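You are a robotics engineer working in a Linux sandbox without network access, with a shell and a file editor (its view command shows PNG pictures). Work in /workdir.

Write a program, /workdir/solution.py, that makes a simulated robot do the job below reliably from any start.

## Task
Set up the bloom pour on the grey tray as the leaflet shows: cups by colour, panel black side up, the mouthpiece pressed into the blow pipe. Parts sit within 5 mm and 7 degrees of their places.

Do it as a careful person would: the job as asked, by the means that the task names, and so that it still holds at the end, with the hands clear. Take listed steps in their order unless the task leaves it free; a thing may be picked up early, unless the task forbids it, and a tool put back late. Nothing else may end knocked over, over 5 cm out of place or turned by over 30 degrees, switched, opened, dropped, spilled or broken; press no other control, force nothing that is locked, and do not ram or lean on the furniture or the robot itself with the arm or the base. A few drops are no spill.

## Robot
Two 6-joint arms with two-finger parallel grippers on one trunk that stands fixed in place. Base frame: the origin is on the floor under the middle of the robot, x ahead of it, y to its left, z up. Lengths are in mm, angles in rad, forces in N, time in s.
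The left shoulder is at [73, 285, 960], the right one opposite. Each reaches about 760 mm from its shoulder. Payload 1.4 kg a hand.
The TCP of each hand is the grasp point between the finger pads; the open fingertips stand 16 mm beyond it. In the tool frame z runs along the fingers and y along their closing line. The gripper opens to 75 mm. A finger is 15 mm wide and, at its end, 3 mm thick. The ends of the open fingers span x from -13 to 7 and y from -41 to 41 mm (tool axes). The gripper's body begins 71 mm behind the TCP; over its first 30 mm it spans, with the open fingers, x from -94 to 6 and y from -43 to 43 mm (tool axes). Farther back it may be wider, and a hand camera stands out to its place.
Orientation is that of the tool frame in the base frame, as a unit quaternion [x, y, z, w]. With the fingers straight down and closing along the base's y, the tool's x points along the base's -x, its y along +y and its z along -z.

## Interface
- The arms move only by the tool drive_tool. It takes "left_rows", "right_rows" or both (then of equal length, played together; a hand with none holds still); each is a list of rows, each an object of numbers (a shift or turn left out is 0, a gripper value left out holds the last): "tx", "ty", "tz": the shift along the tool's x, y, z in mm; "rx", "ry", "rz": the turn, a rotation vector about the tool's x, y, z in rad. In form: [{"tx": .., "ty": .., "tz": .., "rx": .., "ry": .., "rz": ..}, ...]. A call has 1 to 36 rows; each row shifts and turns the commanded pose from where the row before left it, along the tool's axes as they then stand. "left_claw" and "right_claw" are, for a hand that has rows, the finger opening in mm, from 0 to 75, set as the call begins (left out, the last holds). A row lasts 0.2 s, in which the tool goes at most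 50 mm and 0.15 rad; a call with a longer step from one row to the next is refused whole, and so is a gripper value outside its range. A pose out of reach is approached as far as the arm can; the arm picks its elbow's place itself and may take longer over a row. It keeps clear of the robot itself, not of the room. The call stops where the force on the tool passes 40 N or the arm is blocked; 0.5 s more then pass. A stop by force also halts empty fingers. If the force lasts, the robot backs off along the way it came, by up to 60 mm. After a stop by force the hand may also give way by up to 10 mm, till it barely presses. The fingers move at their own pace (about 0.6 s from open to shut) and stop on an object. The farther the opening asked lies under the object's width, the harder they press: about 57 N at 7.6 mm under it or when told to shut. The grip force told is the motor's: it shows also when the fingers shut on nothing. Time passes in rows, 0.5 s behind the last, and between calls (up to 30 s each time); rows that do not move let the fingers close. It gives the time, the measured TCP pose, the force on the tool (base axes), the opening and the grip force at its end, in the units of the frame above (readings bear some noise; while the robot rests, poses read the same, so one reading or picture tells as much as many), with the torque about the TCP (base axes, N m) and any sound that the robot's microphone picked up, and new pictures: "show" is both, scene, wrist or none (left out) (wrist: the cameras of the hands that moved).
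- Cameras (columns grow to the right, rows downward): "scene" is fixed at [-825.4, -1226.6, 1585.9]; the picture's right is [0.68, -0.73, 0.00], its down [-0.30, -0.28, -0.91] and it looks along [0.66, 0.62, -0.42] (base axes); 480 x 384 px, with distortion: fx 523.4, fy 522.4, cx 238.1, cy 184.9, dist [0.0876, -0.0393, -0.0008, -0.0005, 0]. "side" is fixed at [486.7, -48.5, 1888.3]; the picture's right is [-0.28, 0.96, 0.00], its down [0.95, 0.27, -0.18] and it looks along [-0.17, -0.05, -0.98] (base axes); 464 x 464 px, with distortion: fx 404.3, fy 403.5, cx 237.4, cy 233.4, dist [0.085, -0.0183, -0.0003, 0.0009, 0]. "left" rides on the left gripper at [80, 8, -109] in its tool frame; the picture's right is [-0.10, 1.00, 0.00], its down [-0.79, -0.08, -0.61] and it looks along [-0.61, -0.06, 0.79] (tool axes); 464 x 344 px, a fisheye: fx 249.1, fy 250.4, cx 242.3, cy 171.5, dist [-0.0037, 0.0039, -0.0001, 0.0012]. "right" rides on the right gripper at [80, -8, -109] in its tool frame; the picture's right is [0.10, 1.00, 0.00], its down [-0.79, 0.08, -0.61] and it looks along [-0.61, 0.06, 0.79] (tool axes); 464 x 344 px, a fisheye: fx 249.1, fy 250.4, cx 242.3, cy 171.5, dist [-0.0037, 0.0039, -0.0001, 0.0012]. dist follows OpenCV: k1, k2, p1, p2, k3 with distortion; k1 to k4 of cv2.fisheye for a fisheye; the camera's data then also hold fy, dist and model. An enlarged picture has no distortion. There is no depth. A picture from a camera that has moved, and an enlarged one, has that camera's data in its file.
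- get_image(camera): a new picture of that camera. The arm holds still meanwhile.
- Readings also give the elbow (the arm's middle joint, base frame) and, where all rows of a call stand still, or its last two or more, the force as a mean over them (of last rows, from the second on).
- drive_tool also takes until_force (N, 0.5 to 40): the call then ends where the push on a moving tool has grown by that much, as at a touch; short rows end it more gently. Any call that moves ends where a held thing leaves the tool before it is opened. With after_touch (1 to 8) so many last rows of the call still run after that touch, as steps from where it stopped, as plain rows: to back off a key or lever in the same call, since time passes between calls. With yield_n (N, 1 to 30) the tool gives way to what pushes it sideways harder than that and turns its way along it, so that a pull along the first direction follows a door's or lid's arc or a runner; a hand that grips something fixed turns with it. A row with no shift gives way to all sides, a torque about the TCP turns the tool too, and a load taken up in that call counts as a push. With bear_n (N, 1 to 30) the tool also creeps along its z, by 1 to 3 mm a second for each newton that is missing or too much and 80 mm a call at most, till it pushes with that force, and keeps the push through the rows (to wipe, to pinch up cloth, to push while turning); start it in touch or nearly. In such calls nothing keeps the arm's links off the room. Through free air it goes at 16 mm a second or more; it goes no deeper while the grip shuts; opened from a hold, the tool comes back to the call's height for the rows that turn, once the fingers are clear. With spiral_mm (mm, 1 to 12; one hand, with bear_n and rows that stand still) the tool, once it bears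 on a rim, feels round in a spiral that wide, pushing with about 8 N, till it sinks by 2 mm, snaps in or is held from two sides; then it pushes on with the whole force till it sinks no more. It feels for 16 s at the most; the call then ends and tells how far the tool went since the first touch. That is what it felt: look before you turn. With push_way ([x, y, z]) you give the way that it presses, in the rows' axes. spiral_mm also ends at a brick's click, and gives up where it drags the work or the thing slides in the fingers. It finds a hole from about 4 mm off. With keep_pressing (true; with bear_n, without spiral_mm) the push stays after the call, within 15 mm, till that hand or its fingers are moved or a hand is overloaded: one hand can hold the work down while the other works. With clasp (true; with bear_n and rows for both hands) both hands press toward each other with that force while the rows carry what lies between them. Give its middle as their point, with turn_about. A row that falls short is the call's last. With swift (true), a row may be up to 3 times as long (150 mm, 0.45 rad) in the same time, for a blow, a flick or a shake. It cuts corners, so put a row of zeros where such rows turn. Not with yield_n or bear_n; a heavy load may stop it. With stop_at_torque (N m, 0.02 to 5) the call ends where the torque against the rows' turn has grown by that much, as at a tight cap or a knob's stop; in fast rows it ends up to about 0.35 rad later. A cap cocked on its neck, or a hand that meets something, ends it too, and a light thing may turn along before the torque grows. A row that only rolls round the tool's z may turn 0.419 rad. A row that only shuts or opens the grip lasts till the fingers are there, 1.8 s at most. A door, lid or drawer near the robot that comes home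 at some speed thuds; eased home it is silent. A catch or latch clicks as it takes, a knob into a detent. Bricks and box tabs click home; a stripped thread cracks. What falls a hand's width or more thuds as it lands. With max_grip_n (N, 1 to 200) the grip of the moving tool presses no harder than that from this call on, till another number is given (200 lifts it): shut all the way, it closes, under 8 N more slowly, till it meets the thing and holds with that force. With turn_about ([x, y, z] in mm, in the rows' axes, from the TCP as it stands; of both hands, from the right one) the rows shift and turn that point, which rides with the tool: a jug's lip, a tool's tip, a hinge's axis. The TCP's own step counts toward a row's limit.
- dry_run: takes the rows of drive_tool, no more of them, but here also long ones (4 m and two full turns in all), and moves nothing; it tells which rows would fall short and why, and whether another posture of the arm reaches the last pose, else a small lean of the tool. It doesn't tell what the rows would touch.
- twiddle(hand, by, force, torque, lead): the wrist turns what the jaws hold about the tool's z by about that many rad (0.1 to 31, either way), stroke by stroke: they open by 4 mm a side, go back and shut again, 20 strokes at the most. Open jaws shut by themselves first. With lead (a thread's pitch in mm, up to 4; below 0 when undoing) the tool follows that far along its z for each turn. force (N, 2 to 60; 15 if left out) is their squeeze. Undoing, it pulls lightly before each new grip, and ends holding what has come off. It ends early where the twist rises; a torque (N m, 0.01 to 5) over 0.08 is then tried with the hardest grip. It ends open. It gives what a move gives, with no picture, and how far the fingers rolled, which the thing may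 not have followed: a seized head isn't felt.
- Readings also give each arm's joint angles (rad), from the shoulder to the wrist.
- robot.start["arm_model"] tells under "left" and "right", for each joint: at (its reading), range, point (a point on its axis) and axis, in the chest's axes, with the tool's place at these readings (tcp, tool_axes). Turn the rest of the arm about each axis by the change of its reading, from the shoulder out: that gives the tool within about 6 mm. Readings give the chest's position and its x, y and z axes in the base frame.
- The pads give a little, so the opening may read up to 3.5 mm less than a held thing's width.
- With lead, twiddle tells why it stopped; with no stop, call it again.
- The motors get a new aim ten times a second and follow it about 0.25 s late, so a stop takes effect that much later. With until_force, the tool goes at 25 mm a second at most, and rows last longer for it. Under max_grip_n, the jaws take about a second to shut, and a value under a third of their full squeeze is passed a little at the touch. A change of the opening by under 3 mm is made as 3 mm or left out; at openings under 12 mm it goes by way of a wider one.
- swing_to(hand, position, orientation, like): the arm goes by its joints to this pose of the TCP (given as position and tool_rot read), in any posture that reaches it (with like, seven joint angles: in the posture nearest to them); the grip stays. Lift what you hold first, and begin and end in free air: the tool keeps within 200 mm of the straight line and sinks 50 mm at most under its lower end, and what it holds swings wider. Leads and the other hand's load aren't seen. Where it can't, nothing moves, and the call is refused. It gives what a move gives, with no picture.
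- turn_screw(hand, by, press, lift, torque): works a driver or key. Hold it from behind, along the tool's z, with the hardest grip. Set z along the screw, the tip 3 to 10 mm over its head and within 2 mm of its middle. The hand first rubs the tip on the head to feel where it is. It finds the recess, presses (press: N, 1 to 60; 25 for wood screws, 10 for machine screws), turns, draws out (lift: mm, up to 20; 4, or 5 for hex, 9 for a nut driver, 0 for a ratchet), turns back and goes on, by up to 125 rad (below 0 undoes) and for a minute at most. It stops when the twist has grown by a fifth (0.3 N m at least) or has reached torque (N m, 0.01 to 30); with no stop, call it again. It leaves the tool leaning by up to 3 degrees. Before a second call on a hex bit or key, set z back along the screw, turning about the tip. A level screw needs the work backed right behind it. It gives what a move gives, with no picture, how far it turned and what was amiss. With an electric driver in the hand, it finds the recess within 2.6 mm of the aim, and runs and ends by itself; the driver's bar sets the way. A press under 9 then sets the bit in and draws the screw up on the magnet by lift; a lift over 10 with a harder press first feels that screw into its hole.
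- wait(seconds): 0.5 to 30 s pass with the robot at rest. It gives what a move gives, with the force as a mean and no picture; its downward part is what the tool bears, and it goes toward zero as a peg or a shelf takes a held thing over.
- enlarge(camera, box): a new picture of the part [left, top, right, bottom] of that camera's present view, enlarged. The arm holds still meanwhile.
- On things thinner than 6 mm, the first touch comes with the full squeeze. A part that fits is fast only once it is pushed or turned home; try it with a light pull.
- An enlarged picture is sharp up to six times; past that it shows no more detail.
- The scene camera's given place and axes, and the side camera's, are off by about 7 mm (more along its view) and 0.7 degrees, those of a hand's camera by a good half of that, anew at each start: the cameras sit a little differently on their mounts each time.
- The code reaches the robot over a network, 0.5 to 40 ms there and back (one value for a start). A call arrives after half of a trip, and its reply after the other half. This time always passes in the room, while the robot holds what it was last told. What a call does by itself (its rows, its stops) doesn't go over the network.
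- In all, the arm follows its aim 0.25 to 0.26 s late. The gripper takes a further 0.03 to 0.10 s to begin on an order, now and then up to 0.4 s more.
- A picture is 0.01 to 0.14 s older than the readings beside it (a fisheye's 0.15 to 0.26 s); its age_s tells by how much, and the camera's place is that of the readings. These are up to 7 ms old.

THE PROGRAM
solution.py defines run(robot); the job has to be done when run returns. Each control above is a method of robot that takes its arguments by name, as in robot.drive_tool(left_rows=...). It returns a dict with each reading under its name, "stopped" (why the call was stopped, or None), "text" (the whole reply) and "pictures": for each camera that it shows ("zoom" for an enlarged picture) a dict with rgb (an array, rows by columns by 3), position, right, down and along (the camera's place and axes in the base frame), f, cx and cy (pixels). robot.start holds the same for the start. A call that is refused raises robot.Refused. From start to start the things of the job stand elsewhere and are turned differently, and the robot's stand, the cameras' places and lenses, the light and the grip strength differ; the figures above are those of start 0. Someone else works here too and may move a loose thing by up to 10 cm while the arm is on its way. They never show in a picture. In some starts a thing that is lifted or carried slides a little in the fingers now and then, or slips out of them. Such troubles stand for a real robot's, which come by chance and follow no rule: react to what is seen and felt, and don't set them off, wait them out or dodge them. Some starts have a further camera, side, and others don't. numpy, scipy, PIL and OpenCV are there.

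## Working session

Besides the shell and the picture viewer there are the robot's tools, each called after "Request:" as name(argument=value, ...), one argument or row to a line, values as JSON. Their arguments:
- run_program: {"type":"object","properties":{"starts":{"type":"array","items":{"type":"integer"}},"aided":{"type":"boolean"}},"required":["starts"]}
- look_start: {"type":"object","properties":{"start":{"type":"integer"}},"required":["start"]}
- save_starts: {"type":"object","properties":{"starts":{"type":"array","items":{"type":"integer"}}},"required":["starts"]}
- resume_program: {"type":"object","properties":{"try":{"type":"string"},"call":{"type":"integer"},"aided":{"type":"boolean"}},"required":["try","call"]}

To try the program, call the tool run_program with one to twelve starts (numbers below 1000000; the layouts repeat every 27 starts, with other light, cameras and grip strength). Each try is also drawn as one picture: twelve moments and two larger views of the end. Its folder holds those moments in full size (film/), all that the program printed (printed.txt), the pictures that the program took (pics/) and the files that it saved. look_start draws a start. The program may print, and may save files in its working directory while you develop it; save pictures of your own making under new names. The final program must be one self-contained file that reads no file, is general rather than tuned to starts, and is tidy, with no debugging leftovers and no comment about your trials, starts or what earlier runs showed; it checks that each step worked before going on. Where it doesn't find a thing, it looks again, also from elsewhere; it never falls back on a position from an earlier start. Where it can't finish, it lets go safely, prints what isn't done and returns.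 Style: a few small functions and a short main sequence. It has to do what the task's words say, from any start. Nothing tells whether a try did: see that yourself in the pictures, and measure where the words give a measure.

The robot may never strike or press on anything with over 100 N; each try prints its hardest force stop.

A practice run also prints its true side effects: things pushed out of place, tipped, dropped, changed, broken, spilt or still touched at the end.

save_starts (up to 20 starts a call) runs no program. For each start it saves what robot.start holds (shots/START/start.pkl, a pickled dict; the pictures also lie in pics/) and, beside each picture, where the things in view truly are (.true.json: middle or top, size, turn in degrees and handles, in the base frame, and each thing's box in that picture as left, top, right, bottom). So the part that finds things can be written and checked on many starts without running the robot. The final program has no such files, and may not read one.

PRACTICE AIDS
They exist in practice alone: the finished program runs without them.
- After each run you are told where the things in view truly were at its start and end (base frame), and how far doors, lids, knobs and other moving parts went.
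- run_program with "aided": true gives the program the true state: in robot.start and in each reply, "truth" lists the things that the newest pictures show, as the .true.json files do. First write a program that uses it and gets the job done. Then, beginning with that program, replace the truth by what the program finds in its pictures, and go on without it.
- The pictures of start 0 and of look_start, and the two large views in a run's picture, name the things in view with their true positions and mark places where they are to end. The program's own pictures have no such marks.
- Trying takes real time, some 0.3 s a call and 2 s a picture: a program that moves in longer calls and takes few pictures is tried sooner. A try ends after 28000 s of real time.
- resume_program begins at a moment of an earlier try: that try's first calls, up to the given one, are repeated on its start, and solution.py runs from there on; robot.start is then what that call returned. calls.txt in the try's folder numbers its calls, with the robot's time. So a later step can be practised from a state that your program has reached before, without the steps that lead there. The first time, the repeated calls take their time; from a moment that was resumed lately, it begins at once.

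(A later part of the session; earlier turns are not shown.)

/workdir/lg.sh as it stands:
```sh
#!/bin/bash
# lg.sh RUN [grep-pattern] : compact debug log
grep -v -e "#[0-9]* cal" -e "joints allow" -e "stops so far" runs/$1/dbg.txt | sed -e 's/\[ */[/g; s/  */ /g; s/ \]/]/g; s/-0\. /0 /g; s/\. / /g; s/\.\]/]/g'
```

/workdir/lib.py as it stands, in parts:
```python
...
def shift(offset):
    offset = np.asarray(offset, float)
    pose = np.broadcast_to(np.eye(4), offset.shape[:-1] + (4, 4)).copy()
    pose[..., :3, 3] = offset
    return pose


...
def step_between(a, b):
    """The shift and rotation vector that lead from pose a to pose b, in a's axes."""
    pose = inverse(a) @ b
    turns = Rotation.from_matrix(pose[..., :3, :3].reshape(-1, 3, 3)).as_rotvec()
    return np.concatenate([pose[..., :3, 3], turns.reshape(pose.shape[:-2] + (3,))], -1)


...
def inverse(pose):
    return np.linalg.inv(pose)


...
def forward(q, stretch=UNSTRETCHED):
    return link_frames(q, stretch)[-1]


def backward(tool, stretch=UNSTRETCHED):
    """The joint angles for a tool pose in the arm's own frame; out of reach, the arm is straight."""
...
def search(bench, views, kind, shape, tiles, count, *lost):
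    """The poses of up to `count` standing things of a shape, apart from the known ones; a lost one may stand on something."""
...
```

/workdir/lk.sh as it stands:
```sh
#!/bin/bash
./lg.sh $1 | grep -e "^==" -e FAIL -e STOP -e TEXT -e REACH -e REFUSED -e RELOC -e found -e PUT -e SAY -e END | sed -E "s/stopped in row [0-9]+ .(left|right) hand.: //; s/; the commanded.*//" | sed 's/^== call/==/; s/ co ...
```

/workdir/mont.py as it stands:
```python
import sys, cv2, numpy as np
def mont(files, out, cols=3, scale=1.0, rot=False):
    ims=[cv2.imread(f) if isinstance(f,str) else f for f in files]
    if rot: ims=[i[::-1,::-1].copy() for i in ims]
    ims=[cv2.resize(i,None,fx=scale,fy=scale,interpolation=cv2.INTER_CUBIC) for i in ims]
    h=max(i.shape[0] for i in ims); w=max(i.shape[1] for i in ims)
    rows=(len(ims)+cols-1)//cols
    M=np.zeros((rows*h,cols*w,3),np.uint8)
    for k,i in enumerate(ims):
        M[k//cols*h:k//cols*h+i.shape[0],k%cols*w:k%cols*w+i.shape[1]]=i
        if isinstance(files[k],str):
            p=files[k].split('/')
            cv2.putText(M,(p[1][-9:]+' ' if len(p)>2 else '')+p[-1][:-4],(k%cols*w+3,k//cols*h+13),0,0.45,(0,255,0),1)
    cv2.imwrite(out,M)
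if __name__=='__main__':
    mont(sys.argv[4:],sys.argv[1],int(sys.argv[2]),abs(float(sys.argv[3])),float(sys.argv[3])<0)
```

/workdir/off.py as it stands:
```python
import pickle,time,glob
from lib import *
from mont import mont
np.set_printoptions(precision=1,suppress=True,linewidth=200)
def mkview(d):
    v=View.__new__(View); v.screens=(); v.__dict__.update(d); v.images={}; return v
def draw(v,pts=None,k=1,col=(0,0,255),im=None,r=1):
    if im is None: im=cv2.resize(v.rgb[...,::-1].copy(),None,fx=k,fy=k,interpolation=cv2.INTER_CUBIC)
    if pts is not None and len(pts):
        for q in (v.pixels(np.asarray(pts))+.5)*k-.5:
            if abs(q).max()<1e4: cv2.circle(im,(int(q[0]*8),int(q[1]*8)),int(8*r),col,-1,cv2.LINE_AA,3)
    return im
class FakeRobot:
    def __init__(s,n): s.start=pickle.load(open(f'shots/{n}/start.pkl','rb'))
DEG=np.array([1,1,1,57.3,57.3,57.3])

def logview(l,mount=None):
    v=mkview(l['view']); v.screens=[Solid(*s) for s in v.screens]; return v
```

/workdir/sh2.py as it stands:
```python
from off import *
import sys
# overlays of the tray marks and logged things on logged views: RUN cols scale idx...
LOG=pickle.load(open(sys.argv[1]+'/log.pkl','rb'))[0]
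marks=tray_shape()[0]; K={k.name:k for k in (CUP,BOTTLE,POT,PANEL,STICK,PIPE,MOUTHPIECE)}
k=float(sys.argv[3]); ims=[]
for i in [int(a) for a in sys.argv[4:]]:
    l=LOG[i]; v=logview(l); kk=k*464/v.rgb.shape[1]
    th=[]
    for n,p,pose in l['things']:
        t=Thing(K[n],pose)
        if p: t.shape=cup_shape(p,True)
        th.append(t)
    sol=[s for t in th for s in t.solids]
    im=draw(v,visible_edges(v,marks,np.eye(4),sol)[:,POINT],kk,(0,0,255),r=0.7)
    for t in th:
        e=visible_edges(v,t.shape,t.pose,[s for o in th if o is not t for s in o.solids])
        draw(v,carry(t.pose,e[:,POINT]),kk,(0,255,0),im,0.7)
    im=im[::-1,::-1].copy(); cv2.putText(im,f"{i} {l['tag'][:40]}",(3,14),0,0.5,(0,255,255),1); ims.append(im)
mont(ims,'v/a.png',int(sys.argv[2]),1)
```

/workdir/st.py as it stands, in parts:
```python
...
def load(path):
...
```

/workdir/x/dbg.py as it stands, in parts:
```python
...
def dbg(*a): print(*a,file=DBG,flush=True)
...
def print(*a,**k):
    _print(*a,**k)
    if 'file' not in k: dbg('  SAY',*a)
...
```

```bash
cd /workdir; sed -n '/^class View/,$p' src/c_vision.py
```

```text
class View:
    """A picture, its lens, the camera's pose, and in the camera's frame the robot's parts that screen it."""

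    def __init__(self, picture, pose, screens=()):
        self.screens = screens
        self.rgb = picture["rgb"]
        self.images = {}
        self.focal = np.array([picture["f"], picture.get("fy", picture["f"])])
        self.middle = np.array([picture["cx"], picture["cy"]])
        self.fisheye = picture["dist"] if picture.get("model") == "fisheye" else None
        self.size = np.array(self.rgb.shape[1::-1])
        self.pose = pose

    def pixels(self, points):
        local = (points - self.pose[:3, 3]) @ self.pose[:3, :3]
        if self.fisheye is None:
            scale = 1 / np.maximum(local[..., 2], 1e-3)
        else:
            radius = np.hypot(local[..., 0], local[..., 1]) + 1e-9
            angle = np.arctan2(radius, local[..., 2])
            scale = angle * np.polyval([*self.fisheye[::-1], 1], angle ** 2) / radius
        return local[..., :2] * scale[..., None] * self.focal + self.middle

    def scale(self, points):
        """Pixels for each mm at these points."""
        return self.focal[0] / np.median(np.linalg.norm(points - self.pose[:3, 3], axis=1))

    def holds(self, pixels, border=3):
        return ((pixels > border) & (pixels < self.size - 1 - border)).all(-1)

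    def shows(self, points, border=3):
        screened = hidden(carry(inverse(self.pose), points), np.zeros(3), self.screens, 1.0)
        return self.holds(self.pixels(points), border) & ~screened

    def colours(self, pixels, blur=1.15):
        if blur not in self.images:
            self.images[blur] = cv2.GaussianBlur(self.rgb.astype(np.float32), (0, 0), 0.6 * blur)
        grid = np.clip(pixels, -9, 2000).astype(np.float32).reshape(-1, pixels.shape[-2], 2)
        parts = [cv2.remap(self.images[blur], grid[k:k + 30000], None, cv2.INTER_LINEAR, borderMode=cv2.BORDER_REPLICATE)
                 for k in range(0, len(grid), 30000)]
        return np.concatenate(parts).reshape(pixels.shape[:-1] + (3,))

    def trace(self, edges):
        """Pixels of edge points and the directions across the edges, pointing out of the thing."""
        points = edges[..., POINT]
        pixels = self.pixels(points)
        along = unit(self.pixels(points + 0.1 * edges[..., ALONG]) - pixels)
        across = along[..., ::-1] * (1, -1)
        outward = self.pixels(points + 0.1 * edges[..., OUTWARD]) - pixels
        return pixels, across * np.where((across * outward).sum(-1, keepdims=True) < 0, -1, 1)

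    def find_edges(self, edges, spread):
        """For each edge point: the offset (px) of the likeliest edge in the picture, and whether there is one."""
        pixels, across = self.trace(edges)
        reach = int(2.5 * spread) + 2
        offsets = np.arange(-reach, reach + 0.1, 0.5)
        line = pixels[:, None] + offsets[:, None] * across[:, None]
        beside = across[:, None, ::-1] * (1, -1)
        profile = sum(self.colours(line + k * beside) for k in (-1, 0, 1)) / 3
        step = contrast(profile[:, :-2] - profile[:, 2:], edges[:, None, TONE])
        low, mid, high = step[:, :-2], step[:, 1:-1], step[:, 2:]
        merit = np.where((mid >= low) & (mid > high) & (mid > FAINTEST_EDGE), mid, 0) ** 0.5
        merit = merit * np.exp(-0.5 * (offsets[2:-2] / spread) ** 2)
        best = (np.arange(len(edges)), merit.argmax(1))
        fine = 0.25 * (low - high)[best] / np.minimum((low - 2 * mid + high)[best], -1e-6)
        found = merit[best] > 0
        return np.where(found, offsets[2:-2][best[1]] + fine, 0), found, across


FAINTEST_EDGE = 2.0


def contrast(difference, tone):
    """A colour step in the expected sense, or its plain size where no sense is expected."""
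    return np.where(tone.any(-1), (difference * tone).sum(-1), np.linalg.norm(difference, axis=-1) / 1.7)


def hidden(points, eye, solids, margin):
    """Which points have one of the solids between them and the eye."""
    blocked = np.zeros(len(points), bool)
    balls = np.array([solid.ball for solid in solids]).reshape(-1, 4) - (*eye, -2)
    passing = (balls[:, :3] ** 2).sum(1) - (unit(points - eye) @ balls[:, :3].T) ** 2 < balls[:, 3] ** 2
    for solid, near in zip(solids, passing.T):
        if near.any():
            start = points[near] @ solid.planes[:, :3].T + solid.planes[:, 3] - margin
            slope = solid.planes @ np.r_[eye, 1] - margin - start
            cut = -start / np.where(np.abs(slope) < 1e-9, 1e-9, slope)
            enter, leave = np.where(slope < 0, cut, 0).max(1), np.where(slope >= 0, cut, 1).min(1)
            blocked[near] |= np.maximum(enter, 0) < leave
    return blocked


def visible_edges(view, shape, pose, others):
    """The shape's edges that this view should show, in the shape's own frame."""
    eye = (inverse(pose) @ view.pose)[:3, 3]
    edges = shape.outline(eye)
    edges = edges[view.shows(carry(pose, edges[:, POINT]))]
    edges = edges[~hidden(edges[:, POINT], eye, shape.solids, -0.4)]
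    return edges[~hidden(carry(pose, edges[:, POINT]), view.pose[:3, 3], others, 0.8)]


class Fit:
    """Moves a shape from a guessed pose until its outline lies on the edges in the views.

    `doubt` is the covariance of the guess in the shape's frame; `others` are solids that may hide it.
    The result holds the pose, the share of the outline that was seen, and what the edges tell.
    """

    def __init__(self, views, shape, guess, doubt, others=(), spreads=FINE, start=np.zeros(6)):
        self.pose, self.step = guess @ moved_by(start), start
        prior = np.linalg.inv(doubt)
        for count, spread in enumerate(spreads):
            if count % 2 == 0:
                outlines = [visible_edges(view, shape, self.pose, others) for view in views]
            rows = [self.measure(view, edges, guess, spread) for view, edges in zip(views, outlines) if len(edges)]
            if not rows:
                self.expected = self.seen = self.share = 0
                return
            slopes, offsets, found, widths = (np.concatenate(part) for part in zip(*rows))
            offsets = offsets + slopes @ self.step
            for _ in range(4):
                trust = found / (1 + ((offsets - slopes @ self.step) / widths) ** 2) ** 2
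                weighted = slopes.T * trust / (1 + 3 * widths ** 2)
                self.weight, self.pull = weighted @ slopes, weighted @ offsets
                self.step = np.linalg.solve(self.weight + prior, self.pull)
            self.pose = guess @ moved_by(self.step)
        self.expected, self.seen = len(trust), int((trust > 0.25).sum())
        self.share = self.seen / self.expected

    @property
    def good(self):
        return self.seen > 20 and self.share > 0.5

    @property
    def refuted(self):
        return self.expected > 70 and self.share < 0.35

    def measure(self, view, edges, guess, spread):
        points = carry(self.pose, edges[:, POINT])
        width = max(1.0, spread * view.scale(points))
        offsets, found, across = view.find_edges(placed(edges, self.pose), width)
        nudged = guess @ moved_by(self.step + 1e-4 * np.eye(6))
        slopes = ((view.pixels(carry(nudged, edges[:, POINT])) - view.pixels(points)) * across).sum(-1).T / 1e-4
        return slopes, offsets, found, np.full(len(edges), 0.7 * width)


def doubt(shifts, turns):
    """A covariance from standard deviations in mm and degrees."""
    return np.diag(np.r_[np.broadcast_to(shifts, 3), np.radians(np.broadcast_to(turns, 3))] ** 2)


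def match_scores(view, edges, blur, offsets=np.zeros((1, 3))):
    """How well placed edges match the picture, summed over each set of edges or for each offset; `blur` in px."""
    across = blur * view.trace(edges)[1]
    pixels = view.pixels(edges[..., POINT] + offsets[:, None])
    step, drift = (contrast(view.colours(pixels - way, blur) - view.colours(pixels + way, blur), edges[..., TONE])
                   for way in (across, across[..., ::-1] * (1, -1)))
    return ((step - np.abs(drift)) / (np.hypot(step, drift) + 8) * view.holds(pixels)).sum(-1)


def pose_scores(views, shape, pose, steps, others, grain):
    """How well the shape matches at each step from the pose, judged with a blur of `grain` mm."""
    scores = np.zeros(len(steps))
    for view in views:
        edges = visible_edges(view, shape, pose, others)
        if len(edges):
            sparse = edges[::len(edges) // 90 + 1]
            blur = max(1.2, round(grain * view.scale(carry(pose, sparse[:, POINT]))))
            scores += match_scores(view, placed(sparse, pose @ moved_by(steps)), blur) * len(edges) / len(sparse)
    return scores


def best_fit(views, shape, guess, spread, others):
    """A fit near the guess or, where that is poor, a clearly better one from the best of many poses farther off."""
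    fits = [Fit(views, shape, guess, spread, others)]
    if fits[0].share < 0.7 and fits[0].expected > 20:
        steps = np.random.default_rng(0).multivariate_normal(np.zeros(6), 6 * spread, 2500)
        for start in steps[np.argsort(-pose_scores(views, shape, guess, steps, others, 2.5))[:3]]:
            fits.append(Fit(views, shape, guess, 6 * spread, others, start=start))
    return max(fits, key=lambda each: each.seen * each.share * (1.3 if each is fits[0] else 1))


def grid_offsets(half_x, half_y, step):
    x, y = np.meshgrid(np.arange(-half_x, half_x + 0.1, step), np.arange(-half_y, half_y + 0.1, step))
    return np.stack([x.ravel(), y.ravel(), 0 * x.ravel()], 1)
```

```bash
cd /workdir; python sh2.py runs/074_start14 3 1 137 139 140 122 146 147
```

```text
(no output)
```

View /workdir/v/a.png

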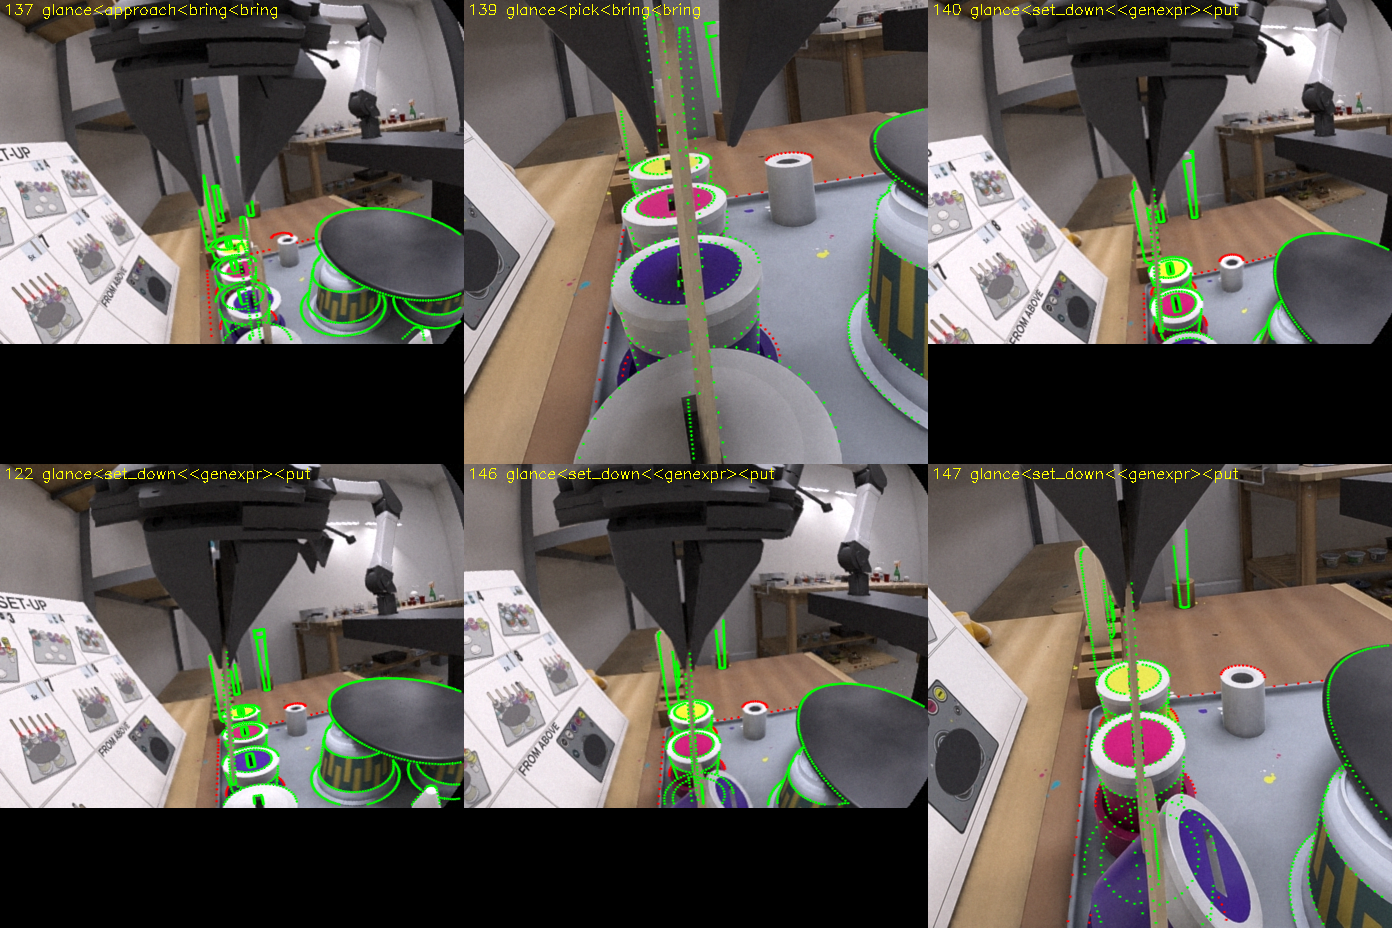

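```bash
cd /workdir; ls runs/074_start14/pics | sed -n '270,282p' | tr '\n' ' '; cat > dr.py <<'EOF'
from off import *
import sys,json,glob,__main__
for R in sys.argv[1:]:
    L=pickle.load(open(R+'/log.pkl','rb'))[0]; M=pickle.load(open(R+'/moves.pkl','rb'))
    J=sorted(glob.glob(R+'/pics/*.json')); J=[j for j in J if 'true' not in j and any(s in j for s in('left','right','zoom'))]
    print(R,len(L),len(J),J[0],J[2],J[-1]); print(json.load(open(J[5])))
EOF
python dr.py runs/074_start14
```

```text
405_zoom.png 411_left.json 411_left.png 412_zoom.json 412_zoom.png 430_left.json 430_left.png 431_zoom.json 431_zoom.png 437_right.json 437_right.png 438_zoom.json 438_zoom.png runs/074_start14 188 192 runs/074_start14/pics/000_left.json runs/074_start14/pics/005_left.json runs/074_start14/pics/992_zoom.json
{'position': [454.2, 395.9, 1021.1], 'right': [0.9909, -0.1218, -0.0576], 'down': [-0.0306, -0.6197, 0.7843], 'along': [-0.1312, -0.7753, -0.6178], 'f': 249.1, 'cx': 242.3, 'cy': 171.5, 'fy': 250.4, 'dist': [-0.0037, 0.0039, -0.0001, 0.0012], 'model': 'fisheye', 'age_s': 0.232}
```

```bash
cd /workdir; cat > dr.py <<'EOF'
from off import *
import sys,json,glob,os
def cam(j):
    T=shift(j['position']); T[:3,:3]=Rotation.from_matrix(np.c_[j['right'],j['down'],j['along']]).as_matrix(); return T
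A=[]
for R in sys.argv[1:]:
    if not os.path.exists(R+'/log.pkl'): continue
    L=pickle.load(open(R+'/log.pkl','rb'))[0]; M=pickle.load(open(R+'/moves.pkl','rb')); mount={}
    for i,l in enumerate(L):
        f=glob.glob(R+f"/pics/{l['call']:03d}_*.json"); f=[x for x in f if 'true' not in x]
        if not f: continue
        j=json.load(open(f[0])); m=[x for x in M if x['side']==l['side'] and x['call']<=l['call']][-1]
        T=shift(-np.array([60,300 if l['side']=='left' else -300,960]))@cam(j)
        mount.setdefault(l['side'],inverse(forward(m['motors']))@T)
        q=backward(T@inverse(mount[l['side']])); d=(q-m['motors'])*1000
        A.append((abs(d).max(),R[-11:],i,l['tag'][:30],m['motors'][2].round(2),d.round(0)))
print(len(A),np.percentile([a[0] for a in A],[10,50,75,90,95,99]))
for a in sorted(A,key=lambda a:-a[0])[:22]: print(*a[1:])
EOF
python dr.py runs/074_start1* runs/066_*
```

```text
189 [ 124.4 1268.9 2259.5 3086.  3416.1 4094.3]
074_start14 14 glance<look_over<explore<surve 1.78 [ 1609.   976. -1535.   708.   192.  4416.]
074_start19 75 glance<pick<bring<bring 1.42 [-207. -366.  603. -424.  -74. 4100.]
066_start13 17 glance<approach<bring<bring 2.35 [  819.  -139. -1030.   731.  -184. -4094.]
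/066_start0 167 glance<set_down<<genexpr><put 1.24 [ 567. -647.  304. -277. -342. 4089.]
/066_start0 168 glance<set_down<<genexpr><put 1.24 [ 567. -647.  304. -277. -342. 4089.]
/066_start4 82 glance<set_down<<genexpr><put 1.12 [  214. -1082.   642.   399.  -513.  3820.]
/066_start4 83 glance<set_down<<genexpr><put 1.12 [  214. -1082.   642.   399.  -513.  3820.]
066_start14 140 glance<approach<bring<bring 1.43 [   36.   781. -1191.   830.  -288. -3727.]
074_start16 13 glance<look_over<explore<surve 1.51 [   29. -1297.   483.   696. -1314.  3513.]
066_start13 46 glance<set_down<<genexpr><put 2.29 [  731.   617. -2053.   285.    49. -3416.]
066_start13 47 glance<set_down<<genexpr><put 2.29 [  731.   617. -2053.   285.    49. -3416.]
074_start16 62 glance<set_down<<genexpr><put 2.01 [  802.   758. -1774.  1135.    94.  3317.]
074_start16 63 glance<set_down<<genexpr><put 2.01 [  802.   758. -1774.  1135.    94.  3317.]
066_start13 20 glance<set_down<<genexpr><put 0.83 [ -984.  -175.    39.   -92.   117. -3305.]
066_start14 133 glance<look_over<relocate<relo 1.56 [  395.   845. -1317.   882.   365. -3280.]
/066_start4 147 glance<approach<bring<bring 2.38 [ 1040.  1140. -2142.  2800.  -302. -3270.]
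066_start14 115 glance<approach<bring<bring 1.48 [  120.   801. -1235.   958.  -130. -3161.]
066_start14 114 glance<approach<bring<bring 1.48 [  120.   801. -1235.   958.  -130. -3161.]
/066_start0 11 glance<look_over<explore<surve 1.91 [  182.   787. -1671.   640.   103. -3131.]
066_start13 51 glance<let_go<put<deliver 2.22 [  124.  1156. -1980.   670.   232. -3075.]
/066_start4 193 glance<let_go<put<deliver 1.84 [1298. -127.  981.  463.  234. 3067.]
066_start13 11 glance<look_over<explore<surve 1.7 [ -363.   777. -1460.   605.  -167. -3010.]
```

```bash
cd /workdir; cat > dr.py <<'EOF'
from off import *
import sys,json,glob,os
def cam(j):
    T=shift(j['position']); T[:3,:3]=Rotation.from_matrix(np.c_[j['right'],j['down'],j['along']]).as_matrix(); return T
A=[]
for R in sys.argv[1:]:
    if not os.path.exists(R+'/log.pkl'): continue
    L=pickle.load(open(R+'/log.pkl','rb'))[0]; M=pickle.load(open(R+'/moves.pkl','rb')); mount={}
    J=[j for j in glob.glob(R+'/pics/*.json') if 'true' not in j and any(s in j for s in('_left','_right','_zoom')) and '/000_' not in j]
    J.sort(key=lambda j:int(os.path.basename(j).split('_')[0]))
    for i,(l,f) in enumerate(zip(L,J)):
        j=json.load(open(f)); m=[x for x in M if x['side']==l['side'] and x['call']<=l['call']][-1]
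        T=shift(-np.array([60,300 if l['side']=='left' else -300,960]))@cam(j)
        mount.setdefault(l['side'],inverse(forward(m['motors']))@T)
        q=backward(T@inverse(mount[l['side']])); d=(q-m['motors'])*1000; s=step_between(forward(m['motors'])@mount[l['side']],T)
        A.append((np.linalg.norm(s*[1,1,1,200,200,200]),R[-11:],i,l['tag'][:30],m['motors'][2].round(2),d.round(0),s*DEG))
print(len(A),np.percentile([a[0] for a in A],[10,50,75,90,95,99]))
for a in sorted(A,key=lambda a:-a[0])[:24]: print(*a[1:])
EOF
python dr.py runs/074_start1* runs/066_*
```

```text
1345 [0.5 0.9 1.2 1.5 1.7 2.1]
074_start19 186 glance<let_go<put<deliver 0.89 [ -5. -10.   6.  -4.  -4.  -2.] [-0.4  0.3 -2.8 -0.4 -0.3 -0.1]
/066_start0 113 glance<let_go<put<deliver 1.57 [ -3.   4. -11.   2.   1.  -3.] [-2.   1.5 -0.2 -0.2 -0.1 -0.2]
/066_start0 114 glance<let_go<put<deliver 1.57 [ -3.   4. -11.   2.   1.  -3.] [-2.   1.5 -0.2 -0.2 -0.1 -0.2]
/066_start0 124 glance<let_go<put<deliver 1.33 [  1.   9. -14.   3.  -4.  -0.] [2.2 0.8 0.  0.2 0.2 0.1]
/066_start0 125 glance<let_go<put<deliver 1.33 [  1.   9. -14.   3.  -4.  -0.] [2.2 0.8 0.  0.2 0.2 0.1]
066_start13 122 glance<let_go<put<deliver 1.36 [ -3.   4. -10.   1.   3.  -3.] [-1.8  1.  -0.1 -0.2 -0.2 -0.1]
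066_start13 123 glance<let_go<put<deliver 1.36 [ -3.   4. -10.   1.   3.  -3.] [-1.8  1.  -0.1 -0.2 -0.2 -0.1]
074_start19 185 glance<let_go<put<deliver 0.89 [-4. -7.  5. -2. -4. -2.] [-0.1 -0.2 -2.1 -0.3 -0.1 -0. ]
074_start16 165 glance<look_over<relocate<relo 0.9 [ 4.  0. -1. -1.  2.  5.] [-0.7  2.1 -0.2  0.1 -0.2 -0. ]
066_start13 15 glance<look_over<explore<surve 1.95 [ 4.  8. -7.  5.  5.  4.] [-1.8  0.9 -0.2  0.3  0.3  0. ]
074_start14 117 glance<let_go<put<deliver 1.56 [-5.  2. -5. -1.  3. -4.] [-1.  -1.6 -1.1  0.1 -0.2  0.1]
074_start14 118 glance<let_go<put<deliver 1.56 [-5.  2. -5. -1.  3. -4.] [-1.  -1.6 -1.1  0.1 -0.2  0.1]
066_start13 189 glance<approach<bring<bring 1.72 [ 5. -1.  4.  0.  1.  5.] [-0.9 -1.  -1.6 -0.   0.1 -0. ]
066_start13 190 glance<approach<bring<bring 1.72 [ 5. -1.  4.  0.  1.  5.] [-0.9 -1.  -1.6 -0.   0.1 -0. ]
066_start13 191 glance<pick<bring<bring 1.81 [ 5. -2.  5. -2. -1.  6.] [-0.7 -0.8 -1.7  0.   0.   0.1]
074_start19 130 glance<let_go<put<deliver 1.99 [-2.  1.  5. -1.  5.  1.] [ 0.8 -0.6  1.   0.2  0.3  0.2]
074_start19 131 glance<let_go<put<deliver 1.99 [-2.  1.  5. -1.  5.  1.] [ 0.8 -0.6  1.   0.2  0.3  0.2]
066_start13 79 glance<approach<bring<bring 2.54 [ 8. -3.  4.  2.  0.  8.] [-1.  -1.  -1.5  0.   0.   0. ]
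066_start13 80 glance<approach<bring<bring 2.54 [ 8. -3.  4.  2.  0.  8.] [-1.  -1.  -1.5  0.   0.   0. ]
074_start14 139 glance<pick<bring<bring 0.98 [-2.  7. -9. -1.  0. -4.] [ 1.2 -1.   1.3 -0.   0.  -0. ]
066_start14 111 glance<approach<bring<bring 1.0 [ 4. -1.  6. -1.  0.  2.] [ 1.1  0.8  1.3  0.1  0.2 -0. ]
074_start16 118 glance<let_go<put<deliver 1.14 [ -3.   4. -10.   1.   0.  -1.] [-1.3  1.1  0.3 -0.3 -0.1  0. ]
074_start16 119 glance<let_go<put<deliver 1.14 [ -3.   4. -10.   1.   0.  -1.] [-1.3  1.1  0.3 -0.3 -0.1  0. ]
066_start13 81 glance<pick<bring<bring 2.62 [ 8. -3.  3.  1.  0.  7.] [-0.3 -0.7 -1.8  0.   0.1  0.1]
```

```bash
cd /workdir; cat > cy.py <<'EOF'
import re,sys,collections
for R in sys.argv[1:]:
    Y=collections.defaultdict(list); cur=''
    for l in open(R+'/dbg.txt'):
        if l.startswith('=='): cur=l
        m=re.search(r'refit (\w+) cup (\d+)/(\S+) .* yaw (-?\d+)',l)
        if m and float(m[3])>.5 and int(m[2])>20:
            y=(int(m[4])+90)%180-90
            if 'stick' in cur: Y[m[1]].append(y)
            else: Y[m[1]]=[f'({y})']
    end=[l for l in open(R+'/dbg.txt') if 'END cup' in l]
    print(R[-11:],dict(Y),[int(x)%180-90 for x in re.findall(r'\|(-?\d+)\|',end[0])] if end else '')
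EOF
python cy.py runs/074_start1* runs/066_* | tr -d "'"; grep -h " cal [lr] " runs/074_*/dbg.txt runs/066_*/dbg.txt | awk '{split($4,a,"/"); if (a[2]<0.35 && a[2]>0 && a[1]/a[2]>50) print}' | cut -c1-100 | head -20;  grep -h " cal2 [lr] " runs/074_*/dbg.txt runs/066_*/dbg.txt | awk '{split($4,a,"/"); if (a[2]<0.5 && a[2]>0) print}' | cut -c1-100 | head; grep -h "refit stick" -A1 runs/074_*/dbg.txt runs/066_*/dbg.txt | grep "PUT stick" | awk '{printf "%s%s%s ", $4,"/",$5 $6}'
```

```text
074_start10 {purple: [(0), 1, 0], yellow: [(0), 0, 0], black: [(0), 0, 0], white: [(-1), 0, -1], pink: [(0), 1, 1]} 
074_start14 {purple: [(0), 0, -7, -1], yellow: [(0)], black: [(0)], pink: [(0)], white: [(0), -1, 0]} [0, 3, 0, -1, -1]
074_start16 {purple: [(0)], yellow: [(0), -2, -1], pink: [(0), 1, 0], black: [(0), 1, 1], white: [(0)]} [4, -2, 0, -2, -4]
074_start19 {purple: [(0), 0, 0, 0, 0], yellow: [(0), 1, 0], black: [(-1), -1, -1], pink: [(1), 1, 1, 2, 2], white: [(0), 0, 0]} [-1, 0, 2, 0, -1]
/066_start0 {purple: [(0), 0, 0], yellow: [(0), 0, 0], white: [(1), 1, 1], black: [(0), 0, 0], pink: [(0), 0, 0]} [0, 1, 1, 0, 0]
066_start13 {purple: [(0), 0, 0], yellow: [(-1), 0, 0], black: [(-1), 0, 0], pink: [(0), 0, 0], white: [(-1), 0, -1]} [0, -1, 0, -1, 0]
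066_start14 {purple: [(0)], black: [(0)], pink: [(0)], yellow: [(1)], white: [(0)]} [0, 0, -1, 0, 0]
/066_start4 {purple: [(0), 0, 0], black: [(-1), 2, 1], pink: [(0)], yellow: [(0), 0, -1], white: [(0)]} [2, 0, -2, -2, -1]
  #138 cal l 8/0.07 [ 0.1 -0.1  0.1 -0.  -0.   0. ]
[0.3/0.2] [1.3/0.9] [2.6/1.5] [0.6/0.8] [1.3/3.3] [9./6.6] [2.4/3.5] [1.8/4.3] [0.4/4.4] [1.4/0.7] [0.8/0.5] [0.5/0.4] [1.4/0.3] [2.2/1.4] [0.3/0.2] [1.3/0.7] [3.3/2.] [2.6/1.6] [2.8/1.7] [0.8/0.4] [0.7/0.1] [2./1.3] [2.2/1.3] [2.4/1.6] [1.1/0.7] [3.8/1.6] [0.8/0.3] [2.6/0.6] 
```

```bash
cd /workdir; grep -n "def joint_room" -A5 src/a_geometry.py; grep -n "def between" -A8 src/a_geometry.py; for s in 19 16; do grep -B14 -A8 "was not lifted" runs/074_start$s/dbg.txt | cut -c1-170; echo; done; ./lk.sh runs/074_start16 220 | tail -22;  ./lk.sh runs/074_start19 220 | tail -22
```

```text
159:def joint_room(q):
160-    """How far (rad) the joints are from their limits and from a straight elbow."""
161-    return np.minimum(np.minimum(q - JOINT_LOW, JOINT_HIGH - q).min(-1), (q[..., 2] - 0.42) / 2)
162-
163-
92:def between(a, b, shares):
93-    """Poses along the straight way from a to b."""
94-    return a @ moved_by(np.multiply.outer(shares, step_between(a, b)))
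95-
96-
97-def raised(pose, height):
98-    return shift(height * Z) @ pose
99-
100-
  #74 refit white cup 211/0.85 [-0. -0. -0. -0.  0.  0.] -> [-13.1 -72.6   4.7] yaw 123 lean 0.1 ERR[ 0.1  0.2 -0.3]
  creep 8mm n2  [ 1.5 -1.3  2.7] w1.8 f3 
  creep 43mm n7  [-1.3 -0.9  0. ] w1.6 f3 
  #75 refit white cup 116/0.90 [-0.  -0.1 -0.1 -0.   0.  -0.1] -> [-13.6 -74.2   3.5] yaw 122 lean 0.3 ERR[-0.5 -1.3 -1.5]
  creep 1mm n2  [-0.1 -0.3  0.6] w1.8 f5 
  grip 0 -> 48.6 18.6N z 56.1
  took 48.6 18.6N z 56
   STOP 440 stopped in row 2 (left hand): the held thing left the tool; the commanded pose is now the measured one
  creep 35mm n7 FAIL [ 0.1 -0.3 -2.3] w2.8 f1 
  grip 68 -> 68.2 0.1N z 88.9
  creep 1mm n1  [ 0.2 -0.7  0.3] w0.6 f7 
  creep 22mm n4  [-1.4  1.6 -3.9] w2.3 f4 
  #77 cal l 375/0.77 [-0.3 -1.4 -0.4 -0.1 -0.1 -0.1]
  #77 refit white cup 207/0.84 [ 0.   0.   0.1 -0.  -0.   0. ] -> [-17.2 -65.2   5.3] yaw 123 lean 0.4 ERR[-0.1  0.6  0.3]
  SAY the white cup was not lifted
== call 452 t685 left white cup [-17.2 -65.2] -> [112.  63.   5.] cost 8 yaw -147 pitch 0 h 52
  grip 68 -> 68.2 0.1N z 288.0
  #79 cal l 269/0.91 [-2.2 -2.2 -0.4 -0.1  0.1  0. ]
  #79 refit white cup 198/0.79 [-0.   0.  -0.1  0.   0.   0. ] -> [-17.  -66.1   4.8] yaw 122 lean 0.3 ERR[ 0.2 -0.3 -0.2]
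  creep 9mm n3  [ 1.6 -0.4  0.8] w1.5 f2 
  creep 41mm n7  [-0.6 -0.7 -0. ] w1.9 f2 
  #80 refit white cup 115/0.90 [ 0. -0.  0.  0. -0. -0.] -> [-17.2 -67.9   5.2] yaw 122 lean 0.2 ERR[-0.  -2.   0.2]
  creep 1mm n1  [ 0.2  0.5 -0.2] w0.4 f7 

  #36 refit pink cup 185/0.96 [-0.  0.  0. -0.  0. -0.] -> [-125.2 -305.     1. ] yaw 0 lean 0.2 ERR[ 0.2 -0.1  1. ]
  creep 1mm n4  [ 0.  -0.3 -0.5] w4.1 f3 
  grip 0 -> 48.4 17.2N z 52.8
  took 48.4 17.2N z 53
   REFUSED 228 swing_to it found no way there; nothing moved
   REACH 229 out of reach, approached as far as the arm can: row 1 (row 1: the arm would meet the other arm; short by 8.0 mm and 0.017 rad)
right_position: [278.3, -300.2, 1
  creep 35mm n9 FAIL [ -0.7   1.1 -31. ] w2.7 f1 
  creep 4mm n2  [-1.2  2.3 -0.4] w2.6 f8 
  grip 68 -> 68.5 0.0N z 52.4
  creep 1mm n2  [-0.5  0.6  0. ] w0.3 f10 
  creep 22mm n4  [ 0.2 -1.6  2.4] w2.6 f10 
  #38 cal2 l 497/0.82 [ 0.4  0.1  0.5 -0.1  0.   0.1]
  #38 refit pink cup 308/0.81 [-0.  0.  0.  0. -0.  0.] -> [-125.6 -302.6    0.3] yaw 0 lean 0.1 ERR[0.8 0.3 0.3]
  SAY the pink cup was not lifted
== call 244 t424 left pink cup [-125.6 -302.6] -> [112. -63.   5.] cost 14 yaw -75 pitch 40 h 52
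  grip 68 -> 68.5 0.0N z 294.2
  #40 cal2 l 591/0.73 [ 0.1 -1.9  0.2 -0.3 -0.1 -0.1]
  #40 refit pink cup 321/0.84 [-0. -0. -0. -0.  0.  0.] -> [-126.  -302.8    0.3] yaw 0 lean 0.2 ERR[0.4 0.2 0.3]
  creep 5mm n2  [-0.3 -0.8  1.7] w2.0 f3 
  creep 41mm n8  [-1.5 -0.1 -2.6] w3.7 f2 
  #41 refit pink cup 191/0.99 [ 0.  -0.   0.  -0.  -0.1 -0. ] -> [-125.4 -303.     0.9] yaw 0 lean 0.3 ERR[0.9 0.  0.9]
  creep 4mm n4  [ 0.4 -1.3  0.6] w2.4 f9 


grep: runs/runs/074_start16/dbg.txt: No such file or directory
grep: runs/runs/074_start19/dbg.txt: No such file or directory
```

```bash
cd /workdir; grep -c "meet the other arm" runs/0[4-7]*/dbg.txt | grep -v ":0"; grep -h "REACH" runs/0[5-7]*/dbg.txt | sed -E 's/.*\(row [0-9]+: //; s/; short.*//' | sort | uniq -c; ./lk.sh 074_start16 200 | tail -22;  ./lk.sh 074_start19 200 | tail -22; ./lk.sh 074_start10 200 | tail -20
```

```text
runs/051_start13/dbg.txt:1
runs/074_start16/dbg.txt:1
      2 the arm would meet the other arm
      3 the arm would meet the robot's body

== 34 t175 left purple cup [-50.1 -225] -> [112 0 5] c11 y-59 p20 h 52; P [1 0.2];
== 143 t303 left yellow cup [-124.9 -225.2] -> [112 -126 5] c11 y-59 p40 h 52; P [0.4 0.3];
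== 198 t382 left pink cup [-124.9 -304.9] -> [112 -63 5] c14 y-76 p30 h 52; REFUSED 228 swing_to it found no way there; nothing moved; REACH 229 out of reach, approached as far as the arm can: row 1 (
== 244 t424 left pink cup [-125.6 -302.6] -> [112 -63 5] c14 y-75 p40 h 52; P [0.7 0.3];
== 306 t486 left black cup [-50 -304.7] -> [112 126 5] c13 y-63 p40 h 52; creep 3mm n7 FAIL [1.1 -1.8 3.7] w3.5 f6 ; P [0.7 0.1];
== 369 t561 right white cup [-128.6 -375.6] -> [-140 -200 0] c7 y21 p0 h 44; P [1.3 0.4];
== 419 t613 left white cup [-141 -200.7] -> [112 63 5] c9 y-31 p0 h 52; P [0.2 0.2];
== 514 t699 right bottle [-30.3 -403.8] -> [35 128 5] c15 y9 p50 h 42; P [0.9 0];
== 591 t783 left pot [100 240] -> [6 0 5] c14 y61 p0 h 56; STOP 641 the held thing left the tool; creep 7mm n7 FAIL [-0.6 -0.5 -0.3] w0.8 f1 g62.9/2.3; P [1.3 0.1];
== 695 t894 right pot [44.7 -296.6] -> [-82 -54 5] c15 y123 p0 h 56; P [0.3 0];
== 774 t991 left pot [100 365] -> [-82 54 5] c19 y-2 p10 h 56; creep 6mm n24 FAIL [1.5 0.7 3.7] w3.6 f6 g63.2/2.1; P [1 0.1];
== 891 t1181 right panel [-75 305.2] -> [-50 0 65] c18 y-27 p75 h 3; P [2.1 0.8];
== 989 t1337 left stick [139.4 -192.1] -> [112.4 126.5 8] c21 y-0 p60 h 100; P [2.4 3.5];
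== 1071 t1463 right stick [139.1 -314.7] -> [111.8 62.9 7.9] c26 y0 p70 h 119; P [1.8 4.3];
== 1160 t1590 right stick [139.1 -273.8] -> [111.5 0.9 7.9] c22 y0 p60 h 119; P [0.4 4.4];
== 1273 t1727 right stick [139.4 -232.7] -> [111.9 -63.7 8] c14 y0 p60 h 88; P [1.4 0.7];
== 1383 t1844 right stick [139 -355.3] -> [112 -126.2 8.3] c17 y-0 p40 h 100; RELOCATE stick; found stick [109.4 -128.2 6.9]; P [5.6 5.1];
== 1484 t1973 right pipe [34.4 -391.5] -> [35 -132 5] c11 y6 p20 h 137; P [0.9 0.3];
== 1569 t2916 right mouthpiece [108.9 -399.3] -> [35.6 -131.8 132.7] c13 y-80 p40 h 62; TEXT 1637 heard: snap; P [1.7 1.6]; SAY The bloom pour is set up.; END cup (0.7,1.1|-86|0) (-0.3,1.1|-92|0) (-0.

== 123 t309 right yellow cup [-125.2 -224.5] -> [112 -126 5] c11 y15 p0 h 52; P [0.9 0.3];
== 186 t387 right black cup [-50.6 -304.8] -> [112 126 5] c16 y75 p40 h 52; P [1.5 1.1];
== 246 t461 right pink cup [-125.3 -304.8] -> [-15 -75 5] c11 y-1 p20 h 52; P [1.3 0.1];
== 297 t517 right pink cup [-16.1 -75.1] -> [112 -63 5] c8 y52 p0 h 52; P [1 0.6];
== 366 t583 right white cup [-125.3 -384.6] -> [-15 -75 5] c15 y15 p10 h 52; P [2.3 0.3];
== 415 t641 left white cup [-13.5 -73.3] -> [112 63 5] c8 y33 p0 h 52; STOP 440 the held thing left the tool; creep 35mm n7 FAIL [0.1 -0.3 -2.3] w2.8 f1 ; SAY the white cup was not lifted;
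== 452 t685 left white cup [-17.2 -65.2] -> [112 63 5] c8 y-147 p0 h 52; P [1.5 0.5];
== 502 t740 right bottle [-51 -384.7] -> [35 128 5] c17 y-68 p30 h 42; P [1.7 0];
== 583 t829 left pot [100 240.1] -> [6 0 5] c14 y59 p0 h 56; P [0.6 0.2];
== 653 t917 right pot [44.3 -296.8] -> [-82 -54 5] c15 y122 p0 h 56; P [0.3 0.2];
== 710 t998 left pot [144.1 379.1] -> [-82 54 5] c24 y61 p40 h 54; P [1.5 0.3];
== 783 t1146 right panel [-74.7 305.1] -> [-50 0 65] c35 y30 p69 h 3; RELOCATE panel; found panel [-37.7 33.8 64.4]; P [36 5.9];
== 880 t1328 left panel [-37.7 33.8] -> [-50 0 65] c16 y8 p78 h 3; P [1.6 0.2];
== 956 t1446 right stick [138.7 -355.7] -> [110.8 125.2 7.9] c15 y-0 p50 h 110; creep 5mm n16 FAIL [3.8 2.1 7.9] w5.0 f3 ; P [0.8 0.5];
== 1065 t1601 right stick [139 -192.3] -> [113.4 62.8 8.2] c14 y0 p40 h 119; P [0.5 0.4];
== 1144 t1698 right stick [139.1 -233.1] -> [111.6 0.1 8.1] c13 y-0 p30 h 119; creep 7mm n11 FAIL [-2.7 -3.5 -0] w5.2 f5 ; P [1.4 0.3];
== 1267 t1840 right stick [138.7 -274.1] -> [111.3 -63.7 7.6] c11 y0 p10 h 119; creep 8mm n14 FAIL [-4.5 -3.4 7.1] w6.0 f3 ; RELOCATE stick; found stick [110.7 -63.4 7.3]; P [1.6 1.3];
== 1421 t2884 right stick [138.7 -315] -> [112.1 -126.8 7.8] c8 y-0 p0 h 100; P [2.2 1.4];
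== 1502 t2952 right pipe [33.7 -391.6] -> [35 -132 5] c7 y31 p0 h 137; P [3.3 3.3];
== 1572 t3010 right mouthpiece [108.6 -399.5] -> [28.7 -130.9 133.5] c13 y11 p0 h 62; TEXT 1633 heard: snap; P [4.6 0.9];
== 1648 t3082 right mouthpiece [27 -134.3] -> [28.5 -130.5 133.2] c7 y40 p4 h 62; P [1.7 0.5]; SAY The bloom pour is set up.; END cup (-1.3,-0.9|-91|0) (-0.3,-0.9|90|0) (-1.3,0.1|-88|0) (-0.3,-0.9|-90

== 101 t278 right yellow cup [-124.9 -225.2] -> [112 -126 5] c12 y30 p10 h 44; P [1.2 0.1];
== 176 t369 right black cup [-50 -304.8] -> [112 126 5] c13 y59 p30 h 52; P [1.3 0.2];
== 253 t451 right white cup [-124.7 -384.6] -> [10 75 5] c9 y-0 p0 h 52; P [0.7 0.3];
== 318 t511 left white cup [10.2 74.5] -> [112 63 5] c8 y8 p0 h 52; P [1.1 1.1];
== 372 t569 right pink cup [-124.8 -304.8] -> [-65 -225 0] c9 y30 p20 h 44; P [1.1 0.3];
== 418 t618 right pink cup [-65.6 -224.9] -> [112 -63 5] c8 y104 p0 h 52; P [0.6 0.1];
== 467 t672 right bottle [53.3 -210.2] -> [35 128 5] c14 y120 p0 h 42; P [1.1 0.1];
== 559 t768 left pot [114.3 250.2] -> [6 0 5] c14 y-77 p0 h 56; STOP 585 the held thing left the tool; P [0.3 0.2];
== 636 t864 right pot [44.7 -296.7] -> [-82 -54 5] c15 y93 p10 h 56; P [0.7 0];
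== 700 t957 left pot [84.2 379.7] -> [-82 54 5] c21 y89 p30 h 55; P [0.6 0.2];
== 766 t1069 right panel [-75.2 304.6] -> [-50 0 65] c40 y20 p69 h 3; RELOCATE panel; found panel [-31.4 37.7 64.3]; P [42 7.1];
== 848 t1256 left panel [-31.4 37.7] -> [-50 0 65] c20 y-4 p78 h 3; creep 1mm n7 FAIL [2.3 -0.1 -1.5] w2.6 f3 ; P [1.7 0.4];
== 923 t1379 right stick [139.2 -273.9] -> [111.7 124.8 8] c15 y-0 p50 h 110; P [0.3 0.2];
== 996 t1501 right stick [139.3 -232.9] -> [113 63.1 8.1] c14 y0 p30 h 119; P [1.3 0.9];
== 1084 t1616 right stick [139.2 -192.2] -> [110.7 -0.4 7.9] c9 y-0 p20 h 100; RELOCATE stick; found stick [110.8 -0.2 7.8]; P [3 2];
== 1156 t1703 right stick [139.3 -355.5] -> [111.5 -62.6 8.2] c11 y0 p10 h 119; P [2.6 1.5];
== 1234 t1797 right stick [139.2 -314.7] -> [110.8 -126.3 8.2] c8 y-0 p0 h 100; P [0.6 0.8];
== 1309 t1881 right pipe [34.5 -391.5] -> [35 -132 5] c7 y37 p0 h 137; P [0.6 0.4];
== 1366 t1946 right mouthpiece [109.2 -399.5] -> [34.3 -132.5 132.7] c13 y-92 p40 h 62;
```

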